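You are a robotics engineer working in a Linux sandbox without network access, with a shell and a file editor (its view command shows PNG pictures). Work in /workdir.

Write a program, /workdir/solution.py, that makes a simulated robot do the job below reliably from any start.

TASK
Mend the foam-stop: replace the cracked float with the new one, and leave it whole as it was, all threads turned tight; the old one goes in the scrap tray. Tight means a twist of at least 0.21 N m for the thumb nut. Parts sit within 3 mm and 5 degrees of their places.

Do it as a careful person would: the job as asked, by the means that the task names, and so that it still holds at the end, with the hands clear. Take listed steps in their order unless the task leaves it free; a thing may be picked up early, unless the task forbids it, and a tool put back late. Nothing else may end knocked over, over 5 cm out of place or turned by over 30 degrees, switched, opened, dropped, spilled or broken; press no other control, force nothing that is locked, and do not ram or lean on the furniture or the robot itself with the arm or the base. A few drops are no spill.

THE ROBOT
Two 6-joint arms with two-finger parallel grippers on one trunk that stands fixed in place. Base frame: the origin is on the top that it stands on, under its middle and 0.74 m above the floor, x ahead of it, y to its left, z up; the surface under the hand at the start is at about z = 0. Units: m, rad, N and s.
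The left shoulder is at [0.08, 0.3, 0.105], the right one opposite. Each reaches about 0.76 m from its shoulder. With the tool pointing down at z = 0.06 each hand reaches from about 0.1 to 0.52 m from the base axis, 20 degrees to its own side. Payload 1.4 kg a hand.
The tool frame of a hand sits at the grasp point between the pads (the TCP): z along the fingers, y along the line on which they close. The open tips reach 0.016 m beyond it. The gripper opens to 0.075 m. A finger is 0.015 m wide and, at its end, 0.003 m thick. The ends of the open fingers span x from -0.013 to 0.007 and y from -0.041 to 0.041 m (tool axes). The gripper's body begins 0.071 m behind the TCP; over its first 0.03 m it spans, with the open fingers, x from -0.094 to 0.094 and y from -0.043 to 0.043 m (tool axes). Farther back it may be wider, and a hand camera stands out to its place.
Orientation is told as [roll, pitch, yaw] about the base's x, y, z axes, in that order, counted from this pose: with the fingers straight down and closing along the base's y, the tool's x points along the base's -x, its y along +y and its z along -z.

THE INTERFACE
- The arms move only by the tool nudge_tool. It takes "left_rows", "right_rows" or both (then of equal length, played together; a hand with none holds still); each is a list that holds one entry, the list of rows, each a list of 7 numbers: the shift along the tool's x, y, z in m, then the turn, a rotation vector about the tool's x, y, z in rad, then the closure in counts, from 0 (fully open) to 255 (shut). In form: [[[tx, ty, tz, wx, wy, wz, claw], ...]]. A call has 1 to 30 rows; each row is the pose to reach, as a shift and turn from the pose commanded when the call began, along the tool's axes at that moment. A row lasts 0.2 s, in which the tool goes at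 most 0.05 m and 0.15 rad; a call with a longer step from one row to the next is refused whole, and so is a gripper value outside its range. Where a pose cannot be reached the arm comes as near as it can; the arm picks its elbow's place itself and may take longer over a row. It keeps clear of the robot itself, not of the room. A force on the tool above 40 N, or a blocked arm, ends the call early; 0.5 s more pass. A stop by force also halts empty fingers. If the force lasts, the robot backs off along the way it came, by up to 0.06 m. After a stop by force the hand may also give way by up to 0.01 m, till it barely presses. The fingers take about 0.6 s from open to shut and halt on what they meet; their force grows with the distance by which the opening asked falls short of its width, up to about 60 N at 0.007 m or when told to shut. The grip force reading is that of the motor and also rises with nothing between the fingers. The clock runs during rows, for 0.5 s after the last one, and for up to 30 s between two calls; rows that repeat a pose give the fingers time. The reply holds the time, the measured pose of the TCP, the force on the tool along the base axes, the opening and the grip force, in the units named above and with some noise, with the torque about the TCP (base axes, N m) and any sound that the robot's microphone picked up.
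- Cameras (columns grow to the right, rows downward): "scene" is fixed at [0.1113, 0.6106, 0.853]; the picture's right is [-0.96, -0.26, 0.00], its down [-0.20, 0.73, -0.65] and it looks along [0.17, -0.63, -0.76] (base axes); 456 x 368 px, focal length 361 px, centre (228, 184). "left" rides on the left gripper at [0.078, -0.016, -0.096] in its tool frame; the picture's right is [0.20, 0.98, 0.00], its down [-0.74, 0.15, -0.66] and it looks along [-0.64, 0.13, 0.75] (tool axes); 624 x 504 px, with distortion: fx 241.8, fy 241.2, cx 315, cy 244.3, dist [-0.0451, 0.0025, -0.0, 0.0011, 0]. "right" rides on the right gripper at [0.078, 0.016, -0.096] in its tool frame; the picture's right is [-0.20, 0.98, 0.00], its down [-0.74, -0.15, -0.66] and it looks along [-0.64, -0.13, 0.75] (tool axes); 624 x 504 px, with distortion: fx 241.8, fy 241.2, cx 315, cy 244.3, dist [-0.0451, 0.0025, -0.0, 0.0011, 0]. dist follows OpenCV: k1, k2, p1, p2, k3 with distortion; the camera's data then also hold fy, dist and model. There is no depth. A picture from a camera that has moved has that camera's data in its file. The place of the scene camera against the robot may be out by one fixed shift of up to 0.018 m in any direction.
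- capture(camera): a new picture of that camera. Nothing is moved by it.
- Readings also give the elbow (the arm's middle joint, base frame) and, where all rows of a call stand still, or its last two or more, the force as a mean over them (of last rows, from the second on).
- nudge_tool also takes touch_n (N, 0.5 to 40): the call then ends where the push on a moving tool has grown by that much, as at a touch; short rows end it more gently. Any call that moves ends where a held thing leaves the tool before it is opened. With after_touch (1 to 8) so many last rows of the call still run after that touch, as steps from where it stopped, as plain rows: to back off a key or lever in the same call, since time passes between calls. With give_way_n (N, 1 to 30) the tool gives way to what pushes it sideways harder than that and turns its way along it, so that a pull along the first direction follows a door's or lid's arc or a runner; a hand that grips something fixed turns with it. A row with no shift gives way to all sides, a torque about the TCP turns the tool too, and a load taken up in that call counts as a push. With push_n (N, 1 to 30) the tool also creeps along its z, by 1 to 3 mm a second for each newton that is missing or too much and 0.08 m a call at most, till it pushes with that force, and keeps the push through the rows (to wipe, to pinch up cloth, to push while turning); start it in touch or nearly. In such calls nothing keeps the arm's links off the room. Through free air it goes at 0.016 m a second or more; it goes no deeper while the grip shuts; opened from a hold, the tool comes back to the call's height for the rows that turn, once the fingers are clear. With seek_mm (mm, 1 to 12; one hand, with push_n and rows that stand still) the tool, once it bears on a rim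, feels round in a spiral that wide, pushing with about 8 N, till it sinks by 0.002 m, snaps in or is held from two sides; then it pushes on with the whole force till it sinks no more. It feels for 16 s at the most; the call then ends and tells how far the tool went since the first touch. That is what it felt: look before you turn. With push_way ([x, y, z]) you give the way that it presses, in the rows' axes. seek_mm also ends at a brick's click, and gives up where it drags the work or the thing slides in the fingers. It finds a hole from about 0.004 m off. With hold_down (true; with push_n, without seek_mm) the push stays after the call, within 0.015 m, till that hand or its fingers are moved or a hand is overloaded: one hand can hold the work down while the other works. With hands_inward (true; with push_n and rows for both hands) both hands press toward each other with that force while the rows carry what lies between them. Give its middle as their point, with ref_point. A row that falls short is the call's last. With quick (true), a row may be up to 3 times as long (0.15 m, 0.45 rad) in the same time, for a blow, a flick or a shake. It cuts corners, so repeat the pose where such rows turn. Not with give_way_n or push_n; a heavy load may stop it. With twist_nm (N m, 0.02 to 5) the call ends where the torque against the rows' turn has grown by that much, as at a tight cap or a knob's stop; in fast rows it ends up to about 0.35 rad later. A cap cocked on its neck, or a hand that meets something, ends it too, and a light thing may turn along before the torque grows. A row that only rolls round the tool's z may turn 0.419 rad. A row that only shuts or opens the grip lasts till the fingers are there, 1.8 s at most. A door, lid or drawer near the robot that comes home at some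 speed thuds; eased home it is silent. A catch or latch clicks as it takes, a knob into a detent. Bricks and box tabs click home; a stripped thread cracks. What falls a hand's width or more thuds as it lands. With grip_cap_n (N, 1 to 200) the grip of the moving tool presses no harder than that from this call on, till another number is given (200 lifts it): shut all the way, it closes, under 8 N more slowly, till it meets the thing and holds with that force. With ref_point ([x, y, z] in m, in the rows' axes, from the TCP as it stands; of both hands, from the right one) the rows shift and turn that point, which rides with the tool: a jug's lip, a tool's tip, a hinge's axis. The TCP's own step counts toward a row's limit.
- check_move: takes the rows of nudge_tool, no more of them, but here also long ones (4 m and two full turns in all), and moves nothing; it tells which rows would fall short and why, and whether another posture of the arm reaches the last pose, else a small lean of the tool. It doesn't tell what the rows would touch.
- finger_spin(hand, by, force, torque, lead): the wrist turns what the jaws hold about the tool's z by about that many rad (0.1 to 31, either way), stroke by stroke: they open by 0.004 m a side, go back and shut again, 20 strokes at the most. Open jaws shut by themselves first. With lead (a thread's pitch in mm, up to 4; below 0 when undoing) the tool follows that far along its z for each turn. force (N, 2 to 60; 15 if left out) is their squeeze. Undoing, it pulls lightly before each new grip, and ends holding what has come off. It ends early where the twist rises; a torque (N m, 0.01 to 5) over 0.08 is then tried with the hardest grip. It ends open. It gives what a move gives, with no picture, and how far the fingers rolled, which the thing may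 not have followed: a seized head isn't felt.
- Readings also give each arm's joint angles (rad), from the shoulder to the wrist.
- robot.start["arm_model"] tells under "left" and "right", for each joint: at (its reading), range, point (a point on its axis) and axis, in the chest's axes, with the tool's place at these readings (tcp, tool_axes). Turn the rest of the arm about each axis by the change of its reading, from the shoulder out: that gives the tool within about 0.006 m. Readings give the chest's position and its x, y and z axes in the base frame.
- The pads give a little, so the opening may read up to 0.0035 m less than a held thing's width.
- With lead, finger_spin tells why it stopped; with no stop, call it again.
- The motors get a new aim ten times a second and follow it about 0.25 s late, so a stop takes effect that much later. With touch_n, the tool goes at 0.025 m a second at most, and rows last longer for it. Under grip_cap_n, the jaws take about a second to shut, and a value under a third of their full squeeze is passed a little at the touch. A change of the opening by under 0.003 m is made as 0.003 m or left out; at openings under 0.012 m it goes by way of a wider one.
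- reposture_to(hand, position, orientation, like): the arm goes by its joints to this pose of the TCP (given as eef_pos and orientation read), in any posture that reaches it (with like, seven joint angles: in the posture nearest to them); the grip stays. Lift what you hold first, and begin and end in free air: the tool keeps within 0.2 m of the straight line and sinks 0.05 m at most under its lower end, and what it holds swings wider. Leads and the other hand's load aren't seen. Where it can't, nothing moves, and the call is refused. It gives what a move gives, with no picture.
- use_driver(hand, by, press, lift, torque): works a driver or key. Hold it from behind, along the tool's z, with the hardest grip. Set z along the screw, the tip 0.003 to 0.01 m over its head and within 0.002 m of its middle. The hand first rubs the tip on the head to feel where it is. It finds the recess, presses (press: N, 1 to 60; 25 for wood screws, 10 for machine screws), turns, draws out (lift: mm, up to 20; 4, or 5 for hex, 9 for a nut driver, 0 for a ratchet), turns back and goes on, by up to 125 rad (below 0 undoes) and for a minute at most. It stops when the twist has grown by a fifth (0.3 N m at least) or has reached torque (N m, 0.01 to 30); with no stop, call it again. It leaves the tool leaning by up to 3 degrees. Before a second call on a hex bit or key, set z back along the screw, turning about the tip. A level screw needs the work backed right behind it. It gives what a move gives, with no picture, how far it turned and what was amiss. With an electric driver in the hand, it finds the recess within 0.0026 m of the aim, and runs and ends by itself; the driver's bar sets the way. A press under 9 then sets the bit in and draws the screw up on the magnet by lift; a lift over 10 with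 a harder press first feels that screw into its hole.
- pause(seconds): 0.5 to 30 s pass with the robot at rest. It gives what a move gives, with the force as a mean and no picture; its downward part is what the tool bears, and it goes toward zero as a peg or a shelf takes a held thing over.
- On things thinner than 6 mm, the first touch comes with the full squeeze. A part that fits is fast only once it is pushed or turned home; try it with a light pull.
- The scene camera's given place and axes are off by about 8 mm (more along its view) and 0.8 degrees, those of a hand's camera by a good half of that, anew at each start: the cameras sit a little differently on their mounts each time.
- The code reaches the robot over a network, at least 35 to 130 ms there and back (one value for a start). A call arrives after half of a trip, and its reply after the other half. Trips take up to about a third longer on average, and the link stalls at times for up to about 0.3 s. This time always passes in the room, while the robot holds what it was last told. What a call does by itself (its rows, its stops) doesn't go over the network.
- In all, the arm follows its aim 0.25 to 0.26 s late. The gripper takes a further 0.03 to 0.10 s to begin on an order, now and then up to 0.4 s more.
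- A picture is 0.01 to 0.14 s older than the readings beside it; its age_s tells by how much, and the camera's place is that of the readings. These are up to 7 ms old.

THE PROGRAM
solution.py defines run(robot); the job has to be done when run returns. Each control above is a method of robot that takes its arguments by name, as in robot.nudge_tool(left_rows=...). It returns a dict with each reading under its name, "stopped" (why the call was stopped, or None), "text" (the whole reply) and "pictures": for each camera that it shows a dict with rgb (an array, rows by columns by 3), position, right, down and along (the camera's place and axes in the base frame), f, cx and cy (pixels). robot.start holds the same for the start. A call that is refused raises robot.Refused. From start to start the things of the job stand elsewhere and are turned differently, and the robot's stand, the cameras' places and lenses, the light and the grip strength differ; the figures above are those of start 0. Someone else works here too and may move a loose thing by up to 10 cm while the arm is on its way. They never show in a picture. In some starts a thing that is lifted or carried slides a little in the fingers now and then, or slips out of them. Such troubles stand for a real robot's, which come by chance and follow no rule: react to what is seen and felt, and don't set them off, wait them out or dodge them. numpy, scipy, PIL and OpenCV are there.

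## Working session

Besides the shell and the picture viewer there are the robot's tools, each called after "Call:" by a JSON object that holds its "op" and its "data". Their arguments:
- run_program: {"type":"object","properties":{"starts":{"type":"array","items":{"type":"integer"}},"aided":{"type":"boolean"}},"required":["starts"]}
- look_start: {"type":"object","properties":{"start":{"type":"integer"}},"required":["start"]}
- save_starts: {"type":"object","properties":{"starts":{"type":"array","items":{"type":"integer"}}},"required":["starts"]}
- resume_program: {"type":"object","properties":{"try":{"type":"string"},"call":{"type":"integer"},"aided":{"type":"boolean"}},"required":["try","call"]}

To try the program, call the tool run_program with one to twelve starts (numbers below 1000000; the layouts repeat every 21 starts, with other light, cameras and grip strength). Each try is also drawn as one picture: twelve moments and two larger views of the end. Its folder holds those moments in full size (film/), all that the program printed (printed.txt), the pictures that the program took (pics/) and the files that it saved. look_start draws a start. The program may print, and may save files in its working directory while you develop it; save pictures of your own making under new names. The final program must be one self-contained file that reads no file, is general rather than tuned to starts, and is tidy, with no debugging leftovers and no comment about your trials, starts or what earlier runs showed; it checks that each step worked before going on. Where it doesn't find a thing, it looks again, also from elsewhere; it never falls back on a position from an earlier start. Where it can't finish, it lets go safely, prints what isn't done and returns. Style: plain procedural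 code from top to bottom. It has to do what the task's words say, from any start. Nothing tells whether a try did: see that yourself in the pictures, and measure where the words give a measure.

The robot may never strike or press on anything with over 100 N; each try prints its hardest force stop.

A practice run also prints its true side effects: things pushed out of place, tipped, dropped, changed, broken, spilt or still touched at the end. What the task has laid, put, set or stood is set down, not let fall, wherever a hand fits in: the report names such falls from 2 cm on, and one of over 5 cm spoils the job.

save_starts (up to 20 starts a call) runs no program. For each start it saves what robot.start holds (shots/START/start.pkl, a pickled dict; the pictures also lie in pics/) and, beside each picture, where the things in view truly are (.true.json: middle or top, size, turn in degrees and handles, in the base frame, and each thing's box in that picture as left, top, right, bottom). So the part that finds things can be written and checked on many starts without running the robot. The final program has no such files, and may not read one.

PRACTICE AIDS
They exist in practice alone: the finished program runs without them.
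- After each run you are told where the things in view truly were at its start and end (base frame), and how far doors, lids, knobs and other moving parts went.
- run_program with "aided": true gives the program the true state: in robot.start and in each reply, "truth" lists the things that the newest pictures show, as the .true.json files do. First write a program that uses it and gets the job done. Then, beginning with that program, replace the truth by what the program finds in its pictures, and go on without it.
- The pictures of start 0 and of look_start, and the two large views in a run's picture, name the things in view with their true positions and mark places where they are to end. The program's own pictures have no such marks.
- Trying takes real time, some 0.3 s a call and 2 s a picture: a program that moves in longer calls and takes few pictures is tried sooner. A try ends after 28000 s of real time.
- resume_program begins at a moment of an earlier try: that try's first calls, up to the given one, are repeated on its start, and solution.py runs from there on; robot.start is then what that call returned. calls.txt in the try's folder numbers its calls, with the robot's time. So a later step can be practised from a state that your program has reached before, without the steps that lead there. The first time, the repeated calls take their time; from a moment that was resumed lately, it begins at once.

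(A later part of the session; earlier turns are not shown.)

```bash
cd /workdir/dev; cat p4_parts.py
```

```text
from p3_arm import *
# ---- cut


# Finding the parts

ROD_TOP = 0.162
COVER_TOP = 0.148
FARTHEST = 0.66
TRAY = np.concatenate([lathe((7, 0), (9, 30), n=16) + [x, y, 0] for x in (-0.056, 0.056) for y in (-0.041, 0.041)])
TRAY_RIM = np.r_[box(range(-60, 61, 10), [-49, 49], [30]), box([-64, 64], range(-45, 46, 10), [30])]
CELLS = np.dstack(np.meshgrid(np.arange(0.2, 0.7, 0.01), np.arange(-0.65, 0.3, 0.01), 0.0, indexing="ij"))

# The top faces that are plain, unlike the undersides: from and to which radius, and how much their light may vary.
PLAIN_TOPS = {"thumb nut": (6, 13, 0.28), "cover": (14, 23, 0.09)}


def new_parts():
    """The loose parts, each with its origin under its middle; sizes in mm. tips are the angles from upright at
    which it can rest, seat is its height on the foam-stop, grips the heights on it at which the pads take it
    (the first when it is upright), tilt the usual lean of the hand, width the opening that holds it and
    aside the heading of the right arm at which it is put down."""
    def part(name, colour, profiles, marks, tips, seat, grips, tilt, width, aside):
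        solids, (radius, height) = [lathe(*profile) for profile in profiles], np.max(sum(profiles, []), 0) / 1000
        shapes = [(X, colour) for X in solids if colour] + [(lathe((r, z), n=96), kind) for r, z, kind in marks]
        return SimpleNamespace(name=name, colour=colour, solid=np.concatenate(solids), shapes=shapes, radius=radius,
                               height=height, tips=np.array(tips) * DEG, seat=seat / 1000, grips=np.array(grips) / 1000,
                               tilt=tilt * DEG, width=width / 1000, aside=aside * DEG, pose=None,
                               mounted=name != "new float")
    barrel = [[(12.5, 0), (16.5, 5), (16.5, 35), (12.5, 40)]]
    bores = [(4.5, 0, "bore"), (4.5, 40, "bore")]
    return [part("thumb nut", "dark", [[(8.9, 0), (8.9, 6)], [(8.9, 6), (15.7, 8), (15.7, 19), (15, 20)]],
                 [(3.2, 0, "bore"), (3.2, 20, "bore")], [0, 180, 90, 52], 154, (15.5, 13, 11, 9), 9, 31, -58),
            part("cover", "blue", [[(21, 0), (28, 7), (28, 21), (25.8, 23)]], [(3.5, 0, "bore"), (3.5, 23, "bore")],
                 [0, 180, 90], 125, (16.5, 13, 10, 8), 15, 55.2, -32),
            part("chamber", None, [[(26.5, 0), (26.5, 90)]], [(26.7, 12, "white"), (26.7, 78, "white")],
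                 [0, 90], 42, (75, 60), 25, 51.8, -5),
            part("old float", "ochre", barrel, bores, [0, 90], 50, (29, 25), 45, 32.2, -5),
            part("new float", "red", barrel, bores, [0, 90], 50, (31, 25), 30, 32, -5)]


def resting(part, p, heading=0.0, tip=0.0):
    """Pose of a part that rests on the surface with its middle over p, tipped toward the heading."""
    R = rot([0, 0, heading]) @ rot([0, tip, 0])
    return frame(p - R[:, 2] * [1, 1, 0] * part.height / 2 - (part.solid @ R[2]).min() * UP, R)


def lie_of(part, P):
    """The place, heading and tip of the resting pose that is nearest to pose P."""
    tip = part.tips[np.argmin(np.abs(part.tips - np.arccos(np.clip(P[2, 2], -1, 1))))]
    return place(P, UP * part.height / 2) * [1, 1, 0], np.arctan2(P[1, 2], P[0, 2]), tip


def spot_of(part):
    return lie_of(part, part.pose)[0]


def is_level(tip):
    """Whether a part that is tipped so rests on one of its ends."""
    return abs(np.sin(tip)) < 0.1


def lies(part, turns):
    """Headings and tips in which a part may rest, with so many headings to a half turn."""
    half = np.arange(turns) * np.pi / turns
    whole = half if len(part.tips) == 2 else np.r_[half, half + np.pi]
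    return [(heading, tip) for tip in part.tips for heading in ([0.0] if is_level(tip) else whole)]


def unit_shapes(job):
    """The foam-stop as it now stands."""
    nut, cover, chamber = job.parts[:3]
    return WHOLE[:3 + chamber.mounted + cover.mounted + nut.mounted]


def unit_guesses(job, view):
    """Poses of the foam-stop, in the camera's frame, that put its lid and its body on two blue patches."""
    patches = [(unit(to_rays(view["pic"], middle(hull))[0]), area) for hull, area in blobs(view, "blue", 150)[:10]]
    axes = view["camera"][:3, :3].T
    for (lid, lid_area), (body, body_area) in permutations(patches, 2):
        across, guesses = unit(np.cross(lid, body)), []
        if abs(across @ axes[:, 2]) > 0.2:
            continue
        for lean in np.arange(-6, 7, 2) * DEG:
            up = rot(across * lean) @ unit(axes[:, 2] - across * (across @ axes[:, 2]))
            far = np.linalg.lstsq(np.c_[lid, -body], 0.117 * up, rcond=None)[0]
            x = unit(np.cross(axes[:, 1], up))
            T = frame(far[0] * lid - 0.14 * up, np.c_[x, np.cross(up, x), up])
            W = view["camera"] @ T
            if far.min() > 0.05 and abs(W[2, 3]) < 0.04 and reach_of(job, "right", W[:3, 3]) < 0.45:
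                if 0.5 < lid_area / (seen_area(view, W, LID) + 1) < 2 and body_area > 0.3 * seen_area(view, W, BODY):
                    guesses.append(T)
        if guesses:
            yield max(guesses, key=lambda T: best_shift(view, T, WHOLE[2:], 8)[1])


def guess_unit(job, view):
    """The foam-stop's pose in the picture of a hand that isn't calibrated yet, or None."""
    plate, fits = [WHOLE[0]] + [(X, None) for X, _ in WHOLE[1:]], []
    for T in unit_guesses(job, view):
        T = fit_pose(view, WHOLE[2:], T, [0.02, 0.02, 0.02, 0.05, 0.05, 0.01], 8)["T"]
        turned = [T @ frame(R=rot([0, 0, a])) for a in np.arange(-90, 90, 6) * DEG]
        for T in sorted(turned, key=lambda T: -best_shift(view, T, plate, 6)[1])[:3]:
            fits.append(fit_pose(view, WHOLE, T, [0.02, 0.02, 0.02, 0.05, 0.05, 0.08], 6))
    fits = [f for f in fits if f["share"] > 0.6 and f["count"] >= 100]
    dbg(view, max(fits, key=lambda f: f["count"]) if fits else {}, "guess unit")
    return max(fits, key=lambda f: f["count"])["T"] if fits else None


def see_unit(job, view):
    """The foam-stop's pose as this very picture shows it, or else as it is known."""
    held = job.held[view["shot"]["hand"]]
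    if held:
        paint(view["pic"], view["tool"] @ held[1], held[0].solid, view["hidden"], 4)
    fit = sight(job, view, "unit", unit_shapes(job), least=60)
    refresh(job, view)
    return view["camera"] @ fit["T"] if fit else unit_pose(job)


def see_held(job, hand, view):
    """Fits the held part in the hand's picture and notes how it lies in the fingers; it may have slid or turned."""
    part, _, taken = job.held[hand]
    P, fits = view["tool"] @ taken, []
    for slid, turn in product((0, 0.006, 0.012, 0.018, 0.024), (0.015, 0.08)):
        fit = fit_pose(view, part.shapes, P @ frame(-slid * UP), [0.003, 0.0005, 0.004, 0.01, turn, 1e-4], 16)
        fits.append((fit, 0.1 * (turn > 0.05) + 0.04 * (slid > 0) + min(0.1, 4000 * gap(P, fit["T"])[0] ** 2)))
    most = max(fit["count"] for fit, _ in fits) + 1
    fit = max(fits, key=lambda f: (f[0]["share"] + f[0]["count"] / most) / 2 - f[1])[0]
    dbg(view, fit, "held " + part.name)
    log("     in hand", gap(P, fit["T"]) * [1e3, 1e3, 1e3, 57.3, 57.3, 57.3], round(fit["share"], 2), fit["count"])
    if fit["share"] > 0.45 and fit["count"] >= 25:
        job.held[hand] = (part, inv(view["tool"]) @ fit["T"], taken)


def off_plate(job, P):
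    """How far places on the table are from the foam-stop's plate."""
    return np.linalg.norm(np.maximum(np.abs(place(inv(unit_pose(job)), P)) - PLATE.max(0), 0)[..., :2], axis=-1)


def table_view(job, view):
    """The view with the foam-stop and whatever the hand holds marked as hidden, and its plate as table."""
    hidden, held = refresh(job, view)["hidden"].copy(), job.held[view["shot"]["hand"]]
    U = inv(view["camera"]) @ unit_pose(job)
    for X, _ in WHOLE[1:]:
        paint(view["pic"], U, X, hidden, 3)
    if held:
        paint(view["pic"], view["tool"] @ held[1], held[0].solid, hidden, 8)
    wood = paint(view["pic"], U, PLATE, view["maps"]["wood"].copy(), 2)
    return dict(view, hidden=hidden, maps=dict(view["maps"], wood=wood))


def map_walls(job, view):
    """Notes where most pictures show the table covered by something large and pale, such as the leaflet,
    and takes that for a wall which leans away from the robot."""
    uv = pixels_of(view, CELLS)
    seen = in_sight(table_view(job, view), uv) & (off_plate(job, CELLS) > 0.01)
    brown = sample(view["maps"]["brown"], uv)
    if seen.any():
        job.votes = job.votes + seen * np.where(brown < 0.7 * np.percentile(brown[seen], 90), 1.0, -2.0)
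    wall = cv2.morphologyEx(np.uint8(job.votes > 0), cv2.MORPH_CLOSE, np.ones((5, 5), np.uint8))
    wall = cv2.morphologyEx(wall, cv2.MORPH_OPEN, np.ones((7, 7), np.uint8)) > 0
    tops = np.minimum(0.0275 * np.cumsum(wall, 0), 0.27)
    job.walls = np.dstack([CELLS[..., :2], np.full(wall.shape, 0.01), tops])[:, ::2][wall[:, ::2]]


def bareness(job, view, p, radius):
    """The share of the table round p that shows nothing but its own colour, as far as it is in sight."""
    view, grid = table_view(job, view), np.linspace(-1, 1, 21)
    uv = pixels_of(view, p + radius * np.array([[x, y, 0] for x in grid for y in grid if x * x + y * y <= 1]))
    log("     bare", p * 1000, in_sight(view, uv).mean(), mean_of(view, "wood", uv), mean_of(view, "red", uv), mean_of(view, "ochre", uv))
    return 1.0 if in_sight(view, uv).mean() < 0.2 else mean_of(view, "wood", uv) - mean_of(view, "red", uv)


def mean_of(view, colour, uv):
    uv = uv[in_sight(view, uv)]
    return sample(view["maps"][colour], uv[None]).mean() if len(uv) else 0.0


def within(uv):
    """Pixels that lie inside an outline."""
    return np.concatenate([uv + k * (uv.mean(0) - uv) for k in (0.2, 0.4, 0.6)])


def bore_score(view, T, part):
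    """Above 0 where the picture has a dark spot at the bore that faces the camera, below 0 where it has none."""
    for X, kind in part.shapes:
        if kind == "bore" and facing_eye(T, X) > 0.3:
            inner, outer = (mean_of(view, "light", to_pixels(view["pic"], place(T, X * [k, k, 1]))) for k in (0.4, 1.7))
            return np.clip(outer - inner, -0.1, 0.4) - 0.12 if inner else 0.0
    return 0.0


def unevenness(view, T, part):
    """Above 0 where the picture shows a step on what should be the part's plain top."""
    inner, outer, most = PLAIN_TOPS[part.name]
    rings = lathe(*[(r, part.height * 1000) for r in np.linspace(inner, outer, 10)], n=24)
    uv = to_pixels(view["pic"], place(T, rings)).reshape(10, 24, 2)
    spans = np.ptp(sample(view["maps"]["light"], uv), axis=0)[in_sight(view, uv).all(0)]
    most *= max(1.0, np.linalg.norm(T[:3, 3]) / 0.2)
    return np.clip(np.median(spans) / most - 1, 0, 1.5) if len(spans) else 0.0


def far_from(view, p):
    return np.linalg.norm(view["camera"][:3, 3] - p)


def fit_resting(view, part, P, seek):
    """Fits a part that rests near pose P. Returns how well it fits (0: not at all) and its pose."""
    tip = lie_of(part, P)[2]
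    doubt = [0.008, 0.008, 0.001] + ([0.01, 0.01, 1e-4] if is_level(tip) else [0.03, 0.03, 0.25])
    for reach in (seek, 0):
        axes = np.kron(np.eye(2), P[:3, :3].T)
        fit = fit_pose(view, part.shapes, inv(view["camera"]) @ P, axes @ np.diag(doubt) ** 2 @ axes.T, reach)
        F = view["camera"] @ fit["T"]
        P = resting(part, *lie_of(part, F))
        if fit["share"] < 0.25 or is_level(tip):
            break
    off = place(F, UP * part.height / 2) - place(P, UP * part.height / 2)
    FITS.append((fit, tip, off))
    _, uv, n = outline(view["pic"], fit["T"], part.solid)
    if fit["count"] < 22 or abs(off[2]) > 0.007 or in_picture(view, uv).mean() < 0.8:
        return 0.0, None
    inside = within(uv)
    scores = np.array([np.sqrt(len(line)) * (line.mean() - 0.4) for line in fit["lines"]])
    if part.colour:
        scores = np.sqrt(fit["count"] / fit["share"]) * (fit["share"] - 0.4) + 6 * bore_score(view, fit["T"], part)
        scores -= 4 * unevenness(view, fit["T"], part) if tip == 0 and part.name in PLAIN_TOPS else 0
        right = fit["share"] > 0.52 and mean_of(view, part.colour, inside) > (0.72 if part.colour == "dark" else 0.15)
    elif is_level(tip) and np.linalg.norm(fit["T"][:3, 3]) < 0.4:
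        right, scores = mean_of(view, "dark", inside) < 0.55 and scores.max() > 2, np.maximum(scores, 0)
    else:
        right = mean_of(view, "dark", inside) < 0.55 and scores.min() > 0.3 and scores.sum() > 2.5
    if not right or mean_of(view, "wood", uv + 5 * n) < 0.4:
        return 0.0, None
    return scores.sum() - 0.3 * (len(part.tips) > 2 and not is_level(tip)), P


def blob_guesses(job, view, part):
    """Resting poses that put the part on a patch of its colour."""
    done = []
    for hull, area in sum((blobs(view, part.colour, 70, level) for level in (0.55, 0.3, 0.8)), []):
        p = at_height(view, middle(hull), part.height / 2)[0] * [1, 1, 0]
        if reach_of(job, view["shot"]["hand"], p) > FARTHEST or any(np.linalg.norm(p - o) < 0.005 for o in done):
            continue
        if not 0.45 < area / (seen_area(view, resting(part, p), part.solid) + 1) < 1.6:
            continue
        done.append(p)
        scored = []
        for heading, tip in lies(part, 6):
            z = place(resting(part, p, heading, tip), part.solid)[:, 2].mean()
            P = resting(part, at_height(view, middle(hull), z)[0] * [1, 1, 0], heading, tip)
            scored.append((best_shift(view, inv(view["camera"]) @ P, part.shapes[:-2], 4)[1], tip, P))
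        for tip in part.tips:
            yield from [s[2] for s in sorted(scored, key=lambda s: -s[0]) if s[1] == tip][:3]


def ring_guesses(job, view, part):
    """Resting poses in which the chamber's white rings lie on thin bright lines."""
    white, foot = view["maps"]["white"], foot_of(job, view["shot"]["hand"])
    lines = np.clip(cv2.morphologyEx(white, cv2.MORPH_TOPHAT, np.ones((7, 7), np.uint8)) - 0.15, 0, 0.4)
    lines = cv2.GaussianBlur(cv2.dilate(lines * (view["hidden"] == 0), np.ones((3, 3), np.uint8)), (0, 0), 1.5)
    grid = np.arange(-FARTHEST, FARTHEST, 0.004)
    spots = foot + np.dstack(np.meshgrid(grid, grid, 0.0)).reshape(-1, 3)
    uv = pixels_of(view, spots + 0.03 * UP)
    busy = sample(cv2.blur(lines, (41, 41)), uv.reshape(len(grid), -1, 2)).ravel()
    spots = spots[in_sight(view, uv) & (reach_of(job, view["shot"]["hand"], spots) < FARTHEST) & (busy > 0.002)][:30000]
    rings, found = lathe(*[(26.7, z) for z in (12, 78, 4, 22, 68, 86)], n=14), []
    for heading, tip in lies(part, 14) if len(spots) else []:
        uv = pixels_of(view, spots[:, None] + place(resting(part, np.zeros(3), heading, tip), rings))
        seen = (sample(lines, uv) * in_sight(view, uv)).reshape(len(spots), 6, -1).mean(2)
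        score = seen[:, :2].mean(1) + (seen[:, :2].min(1) if tip else seen[:, 1]) - 2 * seen[:, 2:].mean(1)
        for _ in range(3 if tip else 6):
            found.append((score.max(), tip, resting(part, spots[np.argmax(score)], heading, tip)))
            score[np.linalg.norm(spots - spots[np.argmax(score)], axis=1) < 0.02] = 0
    found.sort(key=lambda f: -f[0])
    return [P for k, (score, tip, P) in enumerate(found) if score > 0.03 and (k < 10 or not tip)]


def spot_part(job, view, part):
    """The pose in which a picture shows a part resting on the table, or None."""
    view = table_view(job, view)
    if part.colour == "red" and job.tray is not None:
        paint(view["pic"], inv(view["camera"]) @ job.tray, TRAY, view["hidden"], 6)
    elif part.colour == "ochre" and job.tray is not None:
        view["maps"]["ochre"] = np.maximum(view["maps"]["ochre"], tray_contents(job, view))
    FITS.clear()
    guesses = (blob_guesses if part.colour else ring_guesses)(job, view, part)
    fits = [fit_resting(view, part, P, 6 if far_from(view, P[:3, 3]) > 0.22 else 10) for P in guesses]
    if part.pose is not None:
        score, P = fit_resting(view, part, part.pose, 14)
        fits.append((score + 0.5 * (P is not None), P))
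    dbg(view, max([f[0] for f in FITS], key=lambda f: f["share"] * np.sqrt(f["count"]), default={}), part.name)
    return max([(1.7 if part.colour == "dark" else 0.5, None)] + fits, key=lambda f: f[0])[1]


def spot_on_cover(job, view, nut):
    """The place on the cover at which a picture shows the thumb nut beside the rod, or None."""
    top = place(unit_pose(job), COVER_TOP * UP)
    guesses = [inv(view["camera"]) @ resting(nut, top + rot(angle * UP) @ [0.017, 0, 0], *lie)
               for angle in np.arange(0, 360, 30) * DEG for lie in lies(nut, 3)]
    T = max(guesses, key=lambda T: best_shift(view, T, nut.shapes[:-2], 6)[1])
    fit = fit_pose(view, nut.shapes, T, [0.003] * 3 + [0.1] * 3, 6)
    dbg(view, fit, "on cover")
    off = lie_of(nut, view["camera"] @ fit["T"])[0] - top * [1, 1, 0]
    inside = within(outline(view["pic"], fit["T"], nut.solid)[1])
    log("  on cover", off * 1000, mean_of(view, "dark", inside), mean_of(view, "blue", inside))
    there = mean_of(view, "dark", inside) > 0.7 and mean_of(view, "blue", inside) < 0.5
    return top + off if there and np.linalg.norm(off) > 0.007 else None


def tray_contents(job, view):
    """A map that is high where something brownish lies within the tray's red."""
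    inner = TRAY[TRAY[:, 2] > 0.01] * [0.93, 0.91, 1]
    mask = paint(view["pic"], inv(view["camera"]) @ job.tray, inner, np.zeros_like(view["hidden"]))
    return mask * (1 - view["maps"]["red"]) * (view["maps"]["tan"] > 0.5) * (view["hidden"] == 0)


def lies_in_tray(job, view, part):
    """Whether a picture shows something of the part's size and colour in the tray."""
    area = cv2.morphologyEx(np.uint8(tray_contents(job, view) > 0.5), cv2.MORPH_OPEN, np.ones((5, 5), np.uint8)).sum()
    log("  in tray", area, seen_area(view, job.tray, part.solid))
    return area > 0.25 * seen_area(view, job.tray, part.solid)


def spot_tray(job, view):
    """The scrap tray's pose as a picture shows it, or None."""
    view = table_view(job, view)
    for hull, area in blobs(view, "red", 800):
        centre, _, angle = cv2.minAreaRect(at_height(view, hull, 0.02)[:, :2].astype(np.float32))
        p = np.r_[centre, 0]
        if reach_of(job, "left", p) > 0.6 or not 0.4 < area / (seen_area(view, frame(p), TRAY) + 1) < 1.6:
            continue
        fits = [fit_pose(view, [(TRAY, "red")], inv(view["camera"]) @ frame(p, rot([0, 0, (angle + a) * DEG])),
                         [0.02, 0.02, 0.003, 0.02, 0.02, 0.3], 12) for a in (0, 90, 30, 60, 120, 150)]
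        fit = max(fits, key=lambda f: f["count"])
        dbg(view, fit, "tray")
        if fit["share"] > 0.5 and fit["count"] >= 40:
            return view["camera"] @ fit["T"]
    return None
```

```bash
cd /workdir/dev; cat t13.py ds5.py t17.py t18.py
```

```text
from ds5 import *
from multiprocessing import Pool
import time
def one(e):
    job,v=get(e); ch=job.parts[2]; t=time.process_time()
    P=spot_part(job,v,ch)
    r=None if P is None else lie_of(ch,P)
    r2=None
    if e[2] is not None and e[6]>0.9 and not 20<e[4]<160:
        ch.pose=frame([0.0015,-0.001,0])@true_pose(job,e); P=fit_known(job,v,ch) if 0 else spot_part(job,v,ch); r2=None if P is None else lie_of(ch,P)
    return r,r2,time.process_time()-t,v['camera'][:3,3]
def report(R,verbose=True):
    n={}
    for e,(r,r2,t,eye) in R:
        vis=e[2] is not None and e[6]>0.9; ly=20<e[4]<160
        for mode,x in (('blind',r),('known',r2)):
            if mode=='known' and not(vis and not ly): continue
            err=None if x is None or e[2] is None else np.linalg.norm((x[0]-e[2])[:2])*1000
            ok=err is not None and err<(8 if e[7]<0.3 else 20) and (x[2]>1)==ly
            key=(mode,('lying' if ly else 'upright') if vis else 'absent','ok' if ok else 'none' if x is None else 'WRONG')
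            n.setdefault(key,[]).append(err or 0)
            if verbose and (key[2]=='WRONG' or (vis and not ok)): print(*key,e[1][8:],'d %.2f obl %.0f'%e[7:9],'' if x is None else 'got %s tip %.0f from %.2f'%(np.round(x[0][:2],3),np.degrees(x[2]),np.linalg.norm(eye-x[0])),'' if err is None else 'err %.0f'%err)
    for k in sorted(n): print(k,len(n[k]),np.round(np.percentile(n[k],[50,90,100]),1) if k[2]=='ok' else '')
    print('time',np.mean([r[1][2] for r in R]))
if __name__=='__main__':
    E=INDEX[::int(sys.argv[2])] if len(sys.argv)>2 else INDEX
    with Pool(2) as p: R=list(zip(E,p.map(one,E,8)))
    pickle.dump(R,open('/tmp/ch/'+sys.argv[1]+'.pkl','wb')); report(R)
import sys,glob,os,pickle
S={}; exec(open(os.environ.get('SOL','/workdir/solution.py')).read().split('# practice only')[0],S)
S['dbg']=S['log']=lambda *a:None
from ds2 import *
globals().update({k:v for k,v in S.items() if not k.startswith('__')})
INDEX=pickle.load(open('/tmp/ch/index.pkl','rb'))
def get(e):
    run,f,c,yaw,tilt,sighted=e[:6]
    job,v=load(S,run,f,'left' if 'left' in os.path.basename(f) else 'right')
    return job,v
def true_pose(job,e,heading=0.0):
    return resting(job.parts[2],e[2]*[1,1,0],heading,np.pi/2 if 20<e[4]<160 else 0.0)
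from ds5 import *
from multiprocessing import Pool
np.set_printoptions(precision=2,suppress=True,linewidth=220)
def rim_score(view,spots):
    uv=pixels_of(view,spots[:,None]+lathe((16,90),(24.5,90),(33,90),n=24))
    grey=sample(view['maps']['grey'],uv).reshape(-1,3,24)
    ok=(in_sight(view,uv)*sample(view['maps']['wood'],uv)).reshape(-1,3,24)[:,2]
    return (np.clip(grey[:,1]-grey[:,::2].max(1),-0.05,0.15)*ok).mean(1)
def body(view,ch,p):
    _,uv,n=outline(view['pic'],inv(view['camera'])@frame(p),ch.solid)
    if not len(uv): return 0,0,0
    m=view['maps']['grey']; d=sample(m,(uv-4*n)[None])[0]-sample(m,(uv+5*n)[None])[0]
    return np.clip(d,-0.1,0.15).mean(),mean_of(view,'wood',uv+5*n),mean_of(view,'wood',within(uv))
def one(e):
    job,v=get(e); v=table_view(job,v); ch=job.parts[2]
    grid=np.arange(-0.33,0.33,0.004); spots=v['camera'][:3,3]*[1,1,0]+np.dstack(np.meshgrid(grid,grid,0.0)).reshape(-1,3)
    spots=spots[in_sight(v,pixels_of(v,spots+0.09*UP))&(place(inv(v['camera']),spots+0.09*UP)[:,2]>0.06)]
    if not len(spots): return None
    s=rim_score(v,spots); out=[]
    for k in range(3):
        p=spots[np.argmax(s)]; s[np.linalg.norm(spots-p,axis=1)<0.02]=-1
        g=np.arange(-0.004,0.0041,0.001); fine=p+np.dstack(np.meshgrid(g,g,0.0)).reshape(-1,3); f=rim_score(v,fine); p=fine[np.argmax(f)]
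        out.append((p,f.max(),*body(v,ch,p),far_from(v,p)))
    return out
if __name__=='__main__':
    with Pool(2) as p: R=list(zip(INDEX,p.map(one,INDEX,8)))
    pickle.dump(R,open('/tmp/ch/rim.pkl','wb'))
import pickle,numpy as np
np.set_printoptions(precision=3,suppress=True,linewidth=220)
R=pickle.load(open('/tmp/ch/rim.pkl','rb')); B={e[1]:r for e,r in pickle.load(open('/tmp/ch/base.pkl','rb'))}
T=[];F=[]
for e,out in R:
    up=e[2] is not None and not 20<e[4]<160; hit=False
    for o in out or []:
        err=np.linalg.norm((o[0]-e[2])[:2]) if up else 1
        if err<0.012: 
            hit=True
            if e[6]>0.9: T.append((e,o,err))
        else: F.append((e,o,err))
    if up and e[6]>0.9 and not hit: T.append((e,(0,0,0,0,0,0),0))
A=np.array([o[1:]+(err,e[8]) for e,o,err in T]); print(len(T)); print(np.percentile(A,[5,10,25,50,75,95],axis=0))
print('base misses')
for e,o,err in T:
    if B[e[1]][0] is None: print(e[1][8:],'%.2f %.0f'%e[7:9],np.array(o[1:]),'%.1f'%(err*1000))
print('false')
for e,o,err in sorted(F,key=lambda f:-f[1][1])[:40]: print(e[1][8:],'tilt',e[4],'vis %.1f'%e[6],o[0][:2],np.array(o[1:]),'%.0f'%(err*1000))
```

```bash
cd /workdir/dev; cat p5_job.py | sed -n 1,460p
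```

```text
from p4_parts import *
# ---- cut


# Getting about the table

SLIDE = 0.02
PAD = 0.005
ROOM = 0.026
THREAD_TURNS = 6.0
STROKE = 1.9
LEAST_TWIST = 0.21
WANTED_TWIST = 0.36
OTHER = {"left": "right", "right": "left"}
INNER = {"left": 0.33, "right": 0.23}
BETWEEN_HANDS = np.array([0.3, 0.03, 0.0])

# Views that calibrate an arm on the foam-stop: height, tilt, distance back and roll of the hand.
VIEWS = {"right": [(0.21, 22, 0.05, 0), (0.15, 30, 0.08, 0), (0.14, 8, 0.07, -30), (0.2, 15, 0.03, 40),
                   (0.195, 10, 0, -40), (0.195, 10, 0, 0)],
         "left": [(0.19, 15, 0.15, 0), (0.15, 30, 0.11, 25), (0.15, 30, 0.11, -25)]}

# Places from which a hand looks over the table: heading, reach and, to look along its own foot, a roll.
LOOKOUTS = {"right": [(h, 0.18) for h in (95, 60, 20, -20, -60, -100)] + [(h, 0.29) for h in (65, 10, -30, -70)]
            + [(-55, 0.24, -80), (50, 0.25, 80)],
            "left": [(h, 0.19) for h in (-95, -60, -20, 20, 60)] + [(h, 0.29) for h in (-45, -5, 35)] + [(-76, 0.42)]}

# Points all over the gripper's body, its camera and the wrist, in the tool's frame.
PALM = np.concatenate([box(np.linspace(x0, x1, 2 + (x1 - x0) // 17), np.linspace(-y, y, 2 + y // 9), [z])
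                       for z, x0, x1, y in [(-64, -94, 30, 45), (-70, -25, 20, 70), (-85, 30, 70, 45),
                                            (-110, -94, 102, 45), (-160, -90, 0, 40), (-210, -90, 0, 40)]])


class Lost(Exception):
    """The part in hand has left the fingers."""


class Blocked(GiveUp):
    """A hand didn't get to where it was sent."""


def lose(job, hand, part, p):
    job.held[hand], job.fell = None, p * [1, 1, 0]
    part.mounted, part.pose = False, resting(part, job.fell)
    raise Lost(part)


def check_held(job, hand):
    if job.held[hand] and abs(job.reply[hand + "_opening"] - job.gripped) > 0.005:
        state(job, hand, "LOST " + job.held[hand][0].name)
        extra(job)
        lose(job, hand, job.held[hand][0], held_pose(job, hand)[:3, 3])


def hand_points(opening):
    o = min(opening, 0.075) * 500
    return np.concatenate([PALM] + [box([x0, x1], [-o - y, -o, o, o + y], [z])
                                    for z, x0, x1, y in [(16, -9, 6, 3), (-8, -14, 7, 8), (-35, -19, 12, 18)]])


def posts(job, skip=None):
    """Upright cylinders round the foam-stop, the tray's rim and the parts on the table: x, y, radius and top."""
    U = unit_pose(job)
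    found = [(U[:3, 3], 0.032, 0.05), (U[:3, 3], 0.016, ROD_TOP)]
    found += [(place(U, [0, y, 0]), 0.012, 0.032) for y in (-0.055, -0.04, 0.04, 0.055)]
    found += [] if job.tray is None else [(p, 0.01, 0.03) for p in place(job.tray, TRAY_RIM)]
    for part in job.parts:
        if part.mounted:
            found.append((U[:3, 3], part.radius, part.seat + part.height))
        elif part.pose is not None and part is not skip:
            top = place(part.pose, part.solid)[:, 2].max()
            found += [(place(part.pose, k * part.height * UP), part.radius, top) for k in (0.2, 0.5, 0.8)]
    return np.array([[p[0], p[1], r, top] for p, r, top in found])


def walls_near(job, p):
    return job.walls[np.linalg.norm(job.walls[:, :2] - p[:2], axis=1) < 0.2]


def clearance(P, things):
    """How far the points stay from the cylinders."""
    aside = np.linalg.norm(P[:, None, :2] - things[:, :2], axis=2) - things[:, 2]
    return np.maximum(aside, P[:, 2:] - things[:, 3]).min(initial=1.0)


def lift_over(P, things):
    """How much higher the points have to be to pass over the cylinders."""
    near = np.linalg.norm(P[:, None, :2] - things[:, :2], axis=2) < things[:, 2] + 0.02
    return (things[:, 3] + 0.012 - P[:, 2:])[near].max(initial=-1.0)


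def leaned(job, hand, T):
    """The pose, leaned away from the arm's foot as far as the wrist needs to reach it."""
    across = unit(np.cross(T[:3, 3] - foot_of(job, hand), UP))
    for lean in np.arange(0, 50, 2) * DEG:
        L = frame(T[:3, 3], rot(across * lean) @ T[:3, :3])
        if reachable(job, hand, frame(0.001 * UP) @ L):
            return L
    return T


def raised(T, z):
    return frame([0, 0, z - T[2, 3]]) @ T


def drawn_in(job, hand, T, by):
    """The pose, shifted toward the arm's foot."""
    return frame(unit(foot_of(job, hand) - T[:3, 3] * [1, 1, 0]) * by) @ T


def polar(job, hand, heading, reach, z=0.0):
    return foot_of(job, hand) + [reach * np.cos(heading), reach * np.sin(heading), z]


def wrap(angle, whole=2 * np.pi):
    return (angle + whole / 2) % whole - whole / 2


def through(job, hand, stops, pace):
    return [T for start, goal in zip(stops, stops[1:]) for T in path(job, hand, start, goal, pace)]


def safe_heights(job, hand, way):
    """For each pose the height at which the hand and its load pass over the things on the table, and by how much
    that is too low for the walls. The right hand carries a part low, but leaves it room to slide in the fingers."""
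    held, things, heights, short = job.held[hand], posts(job), [], 0.0
    low = held and hand == "right"
    X = hand_points(held[0].width if held else 0.075)
    for T in way:
        P = np.r_[place(T, X), place(T @ held[1], held[0].solid[::4]) - SLIDE * UP] if held else place(T, X)
        lift = max((0.02 if low else 0.112) - P[:, 2].min(), lift_over(P, things), -1.0 if low else 0.0)
        wall = lift_over(P[::3], walls_near(job, T[:3, 3]))
        heights.append(T[2, 3] + max(lift, min(wall, 0.2 - T[2, 3])))
        short = max(short, wall - lift)
    heights = np.max([heights, heights[1:] + heights[-1:], heights[:1] + heights[:-1]], 0)
    return np.minimum(np.maximum.accumulate(heights), np.maximum.accumulate(heights[::-1])[::-1]), short


def route(job, hand, goal):
    """Poses that lead over everything on the table to the goal, nearer to the arm's foot where a wall is in the way."""
    here = tool(job, hand)
    inner = [drawn_in(job, hand, T, max(0.0, reach_of(job, hand, T[:3, 3]) - INNER[hand])) for T in (here, goal)]
    ways = [[here] + through(job, hand, stops, 0.02) for stops in ([here, goal], [here, *inner, goal])]
    direct, round_about = (safe_heights(job, hand, way) for way in ways)
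    way, heights = (ways[1], round_about[0]) if direct[1] > round_about[1] + 0.02 else (ways[0], direct[0])
    stops = [here]
    for T in [raised(T, z) for T, z in zip(way, heights) if len(ways[0]) > 2]:
        if np.linalg.norm(gap(stops[-1], T) * [1, 1, 1, 0.1, 0.1, 0.1]) > 0.004:
            stops.append(T)
    return through(job, hand, [here] + [leaned(job, hand, T) for T in through(job, hand, stops + [goal], 0.026)], 0.035)


def arrived(job, hand, goal):
    check_held(job, hand)
    return np.linalg.norm(gap(tool(job, hand), goal)[:3]) < 0.012


def follow(job, hand, plan, claw=None):
    """Goes along the poses that plan() gives and makes sure that the hand got to the last with what it holds.
    Where it has run into something, it backs off the way it came; where the robot itself is in the way, it draws in."""
    for _ in range(3):
        poses = plan()
        for first in range(0, len(poses), 28):
            send(job, hand, rows_to(job, hand, poses[first:first + 28], claw))
            last = poses[:first + 28][-1]
            if not arrived(job, hand, last) or np.linalg.norm(gap(tool(job, hand), last)[3:]) > 0.025:
                break
        if arrived(job, hand, poses[-1]):
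            return
        state(job, hand, "SHORT of %s" % (poses[-1][:3, 3] * 1000))
        extra(job)
        if np.linalg.norm(job.reply[hand + "_force"]) > 6 or np.linalg.norm(job.reply[hand + "_moment"]) > 0.2:
            here = np.argmin([np.linalg.norm(T[:3, 3] - tool(job, hand)[:3, 3]) for T in poses])
            move(job, hand, leaned(job, hand, frame(0.015 * UP) @ poses[max(0, here - 2)]))
            break
        if "would meet" in job.reply["text"] and reach_of(job, hand, tool(job, hand)[:3, 3]) > INNER[hand] + 0.05:
            move(job, hand, drawn_in(job, hand, tool(job, hand), 0.05))
    raise Blocked("the %s hand can't get to where it has to go" % hand)


def go(job, hand, goal, pace=0.03):
    """Goes straight through free air to the goal."""
    follow(job, hand, lambda: path(job, hand, tool(job, hand), leaned(job, hand, goal), pace))


def travel(job, hand, goal, claw=None):
    """Goes over the things on the table to the goal."""
    work_with(job, hand)
    follow(job, hand, lambda: route(job, hand, goal), claw)


def park(job, hand):
    travel(job, hand, facing(job, hand, polar(job, hand, -0.6 if hand == "right" else 0.0, 0.24, 0.2), 18 * DEG))


def work_with(job, hand):
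    """Takes the other hand out of the way."""
    if job.busy != hand:
        park(job, job.busy)
        job.busy = hand


def feel(job, hand, goal, near=0.003):
    """Goes up or down gently till the hand is near the goal or is held back; returns the height still to go."""
    for _ in range(5):
        before = tool(job, hand)[2, 3]
        move(job, hand, goal, pace=0.005, touch_n=6)
        state(job, hand, "feel %.1f" % (goal[2, 3] * 1000))
        check_held(job, hand)
        now = tool(job, hand)[2, 3]
        if abs(goal[2, 3] - now) < near or abs(now - before) < 0.003:
            break
    return abs(goal[2, 3] - now)


def survey(job, hand):
    view = look(job, hand)
    map_walls(job, view)
    return view


def lookout_pose(job, hand, heading, reach, roll=0):
    return facing(job, hand, polar(job, hand, heading * DEG, reach, 0.21), 16 * DEG, roll=roll * DEG)


def lookout(job, hand, *where):
    travel(job, hand, lookout_pose(job, hand, *where))
    return survey(job, hand)


def find_unit(job):
    """Looks round for the foam-stop with the right hand's camera."""
    for heading, reach in [(25, 0.19), (50, 0.19), (0, 0.19), (35, 0.15), (-30, 0.19), (30, 0.25), (-60, 0.19)]:
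        go(job, "right", lookout_pose(job, "right", heading, reach))
        view = look(job, "right")
        sight_fingers(job, view)
        T = guess_unit(job, view)
        if T is not None:
            U = view["camera"] @ T
            job.unit = frame([U[0, 3], U[1, 3], 0], rot([0, 0, np.arctan2(U[1, 0], U[0, 0])]))
            if sight(job, view, "unit", WHOLE, start=T):
                return
    raise GiveUp("the foam-stop wasn't found")


def learn_arm(job, hand):
    """Looks at the foam-stop from several sides to learn where this hand truly is."""
    good, job.busy = 0, hand
    for z, tilt, back, roll in VIEWS[hand] * 2:
        go(job, hand, facing(job, hand, unit_pose(job)[:3, 3] + z * UP, tilt * DEG, back, roll=roll * DEG))
        view = look(job, hand)
        sight_fingers(job, view)
        good += sight(job, view, "unit", WHOLE, least=60) is not None
        if good == len(VIEWS[hand]):
            break
    log(hand, 'unit', unit_pose(job)[:3, 3] * 1000, 'dq', job.fix[SLOT[hand]][:6] / DEG, 'cam', job.fix[SLOT[hand]][6:9] * 1000)
    if good < 3:
        raise GiveUp("the %s hand's camera can't make out the foam-stop" % hand)
    for view in job.views:
        map_walls(job, view)


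def lookout_for(job, p):
    """The place from which a hand sees a place on the table best; none sees what is close to its own foot."""
    reach = {hand: reach_of(job, hand, p) for hand in OTHER}
    hand = min(OTHER, key=lambda hand: reach[hand] + 0.15 * (hand != job.busy) + (reach[hand] < 0.13))
    return hand, np.clip(heading_to(job, hand, p) / DEG, -100, 100), np.clip(reach[hand] - 0.06, 0.17, 0.33)


def search(job, part, near, views=()):
    """Looks for a part on the table, in the given pictures and then from the lookouts that are nearest to a place.
    What is seen from afar has to be seen a second time."""
    def distance(where):
        hand, heading, reach = where[:3]
        return np.linalg.norm(polar(job, hand, heading * DEG, reach + 0.06) - near) + 0.15 * (hand != job.busy)
    lookouts = sorted([(hand, *where) for hand in LOOKOUTS for where in LOOKOUTS[hand]], key=distance)
    queue, seen = list(views) + [lookout_for(job, near)] + lookouts, []
    while queue:
        try:
            view = queue.pop(0) if isinstance(queue[0], dict) else lookout(job, *queue.pop(0))
        except Blocked:
            continue
        P = spot_part(job, view, part)
        if P is None or min(reach_of(job, hand, P[:3, 3]) for hand in OTHER) < 0.09:
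            continue
        p = lie_of(part, P)[0]
        log("  sighted", part.name, p * 1000, np.array(lie_of(part, P)[1:]) / DEG, "%.2f" % np.linalg.norm(view["camera"][:3, 3] - p))
        tr(job, part)
        if far_from(view, p) < 0.26 or any(np.linalg.norm(p - o) < 0.02 for o in seen):
            part.pose = P
            return True
        seen.append(p)
        if len(seen) < 6:
            queue.insert(0, lookout_for(job, p))
    return False


def find_part(job, part, near, views=()):
    if not search(job, part, near, views):
        raise GiveUp("the %s wasn't found" % part.name)


def find_tray(job):
    for heading, reach in [(0, 0.24), (-25, 0.26), (25, 0.26), (0, 0.32), (50, 0.26), (0, 0.18), (-45, 0.2)]:
        view = lookout(job, "left", heading, reach)
        job.tray = spot_tray(job, view)
        if job.tray is not None:
            return view
    raise GiveUp("the scrap tray wasn't found")


# Taking parts up and setting them down

def upright(job, hand, p):
    """Pose of an upright part at p, with its x along the hand's heading."""
    return frame(p, rot([0, 0, heading_to(job, hand, p)]))


def grip_pose(P, height, heading, tilt, depth=PAD):
    """Tool pose that has the point at this height on a part between its pads, this far beyond the TCP."""
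    return aim(place(P, height * UP), heading, tilt) @ frame(-depth * UP)


def holding(job, hand, P):
    """Tool pose at which the part in the hand has pose P."""
    return P @ inv(job.held[hand][1])


def carrying(job, hand, p):
    return holding(job, hand, upright(job, hand, p))


def held_pose(job, hand):
    return tool(job, hand) @ job.held[hand][1]


def held_tip(job, hand):
    """The quarter turns from upright that the part in the hand is nearest to, as an angle."""
    P = held_pose(job, hand)
    return np.round(np.arctan2(-P[2, 0], P[2, 2]) / (np.pi / 2)) * np.pi / 2


def take_hold(job, hand, part, P):
    """Notes that the fingers hold the part that has pose P."""
    G = inv(tool(job, hand)) @ P
    G[1, 3] = 0
    job.held[hand], job.gripped = (part, G, G), job.reply[hand + "_opening"]
    part.pose, part.mounted = None, False


def grasp(job, hand, part, P):
    """Shuts the fingers on a part that has pose P; tells whether they hold it."""
    opening = set_claw(job, hand, 255, grip_cap_n=25)
    state(job, hand, "shut on " + part.name)
    if abs(opening - part.width) > 0.004:
        open_to(job, hand, part.width + ROOM)
        return False
    take_hold(job, hand, part, P)
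    return True


def release(job, hand):
    part, job.held[hand] = job.held[hand][0], None
    open_to(job, hand, part.width + 0.018)


def can_visit(job, hand, T):
    """Whether the hand can come down to a pose on the table, with a little to spare, without running into its arm."""
    inward = drawn_in(job, hand, T, 0.008)
    if not (reachable(job, hand, frame(0.012 * UP) @ T) and reachable(job, hand, inward)):
        return False
    above = path(job, hand, tool(job, hand), raised(T, max(0.13, T[2, 3])), 0.1)
    poses = [leaned(job, hand, pose) for pose in above[::-3][::-1] + [frame(0.04 * UP) @ T]] + [inward]
    reply = job.robot.check_move(**{hand + "_rows": [rows_to(job, hand, poses)]})
    log("     check", T[:3, 3] * 1000, T[:3, 2], len(poses), reply["text"][:200])
    return not reply.get(hand + " hand would fall short")


def over_table(T):
    """How far the fingertips and the gripper's body stay above the table."""
    heights = place(T, hand_points(0.05))[:, 2]
    return min(heights[len(PALM):].min(), heights[:len(PALM)].min() - 0.003)


def ways_to_take(job, hand, part, wanted):
    """Cost, heading, tip and tilt for each way to take a part from the table, and the tip that the part is to
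    get. wanted tells that this is the hand which is to have it; the right hand has to have it upright."""
    p, heading, tip = lie_of(part, part.pose)
    radial = heading_to(job, hand, p)
    if is_level(tip):
        sides = product(radial + np.arange(-120, 121, 15) * DEG, (tip, -tip) if tip else (tip,))
    elif len(part.tips) == 2:
        sides = product((heading, heading + np.pi), (tip, -tip))
    else:
        sides = [(heading, tip), (heading + np.pi, -tip)]
    for heading, tip in sides:
        turn = abs(wrap(heading - radial))
        if turn > 125 * DEG:
            continue
        if wanted and hand == "right" and tip == 0:
            yield turn, heading, tip, part.tilt, None
        elif wanted and hand == "right":
            after = np.sign(tip) * np.pi / 2 * (abs(tip) > 2)
            for tilt in np.arange(-52, 61, 4) * DEG:
                if -52 * DEG <= tilt + tip - after <= 60 * DEG:
                    yield 3 + 0.3 * turn + 0.3 * max(abs(tilt), abs(tilt + tip - after)), heading, tip, tilt, after
        after = None if wanted and hand == "left" else tip
        for tilt in np.array([10, 0, 25, -15, 40, -30, 52]) * DEG:
            yield 6 + 0.5 * turn + 2 * abs(tilt - 8 * DEG), heading, tip, tilt, after


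def choose_grip(job, hand, part, wanted):
    """The best way to take a part from the table: its pose, the tool's pose and the tip that it is to get.
    Grips that have failed before come last."""
    work_with(job, hand)
    p, things, choices = spot_of(part), posts(job, part), []
    X = np.r_[hand_points(part.width + ROOM), hand_points(part.width + ROOM / 4)[len(PALM):]]
    for cost, heading, tip, tilt, after in ways_to_take(job, hand, part, wanted):
        P = resting(part, p, heading, tip)
        then = resting(part, p, heading, tip if after is None else after) @ inv(P)
        for depth, height in product(np.arange(PAD, 0.0125, 0.001), part.grips[1:] if tip else part.grips[:1]):
            T = grip_pose(P, height, heading, tilt, depth)
            above = min(over_table(T), over_table(then @ T))
            if above > (0.004 if after not in (None, tip) else 0.002):
                break
        body, room = clearance(place(T, PALM), things), clearance(place(T, X), things)
        if above > 0 and body > 0.003 and room > -0.004:
            cost += 150 * max(0, 0.02 - room) + 1000 * max(0, -room) + 200 * max(0, 0.004 - above) + 30 * depth
            cost += 60 * np.clip(0.01 - clearance(place(T, X[::2]), walls_near(job, p)), 0, 0.1)
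            cost += 4 * sum(np.linalg.norm(gap(T, other) * [20, 20, 20, 1, 1, 1]) < 0.5 for other in job.failed)
            choices.append((cost, P, T, after))
    choices = (c for c in sorted(choices, key=lambda c: c[0]) if can_visit(job, hand, c[2]))
    return next(choices, None)


def take_from_table(job, hand, part, P, T):
    """Takes a part that is thought to have pose P with the tool at T, after a close look; tells whether it worked."""
    before, claw = lie_of(part, part.pose), claw_for(part.width + ROOM)
    travel(job, hand, frame(0.04 * UP) @ T, claw)
    find_part(job, part, before[0], [survey(job, hand)])
    p, heading, tip = lie_of(part, part.pose)
    turn = 0.0 if is_level(tip) else wrap(heading - before[1], np.pi * (1 + (len(part.tips) > 2)))
    if tip != before[2] or abs(turn) > 0.3 or np.linalg.norm(p - before[0]) > 0.015:
        return False
    P, T = (frame(p, rot(turn * UP)) @ frame(-before[0]) @ pose for pose in (P, T))
    if tool(job, hand)[2, 3] > T[2, 3] + 0.06:
        travel(job, hand, frame(0.04 * UP) @ T, claw)
    settle(job, hand, leaned(job, hand, frame(0.025 * UP) @ T), tolerance=0.003, tries=2)
    if feel(job, hand, T) > 0.007:
        return False
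    settle(job, hand, T, tolerance=0.0015, tries=2, touch_n=6)
    return grasp(job, hand, part, P)


def make_room(job, part):
    """Moves the part that is nearest to one which no hand can take."""
    others = [other for other in job.parts if other is not part and other.pose is not None]
    other = min(others, key=lambda other: np.linalg.norm(spot_of(other) - spot_of(part)), default=None)
    if other is None or np.linalg.norm(spot_of(other) - spot_of(part)) > 0.16:
        raise GiveUp("the %s is where no hand can take it" % part.name)
```

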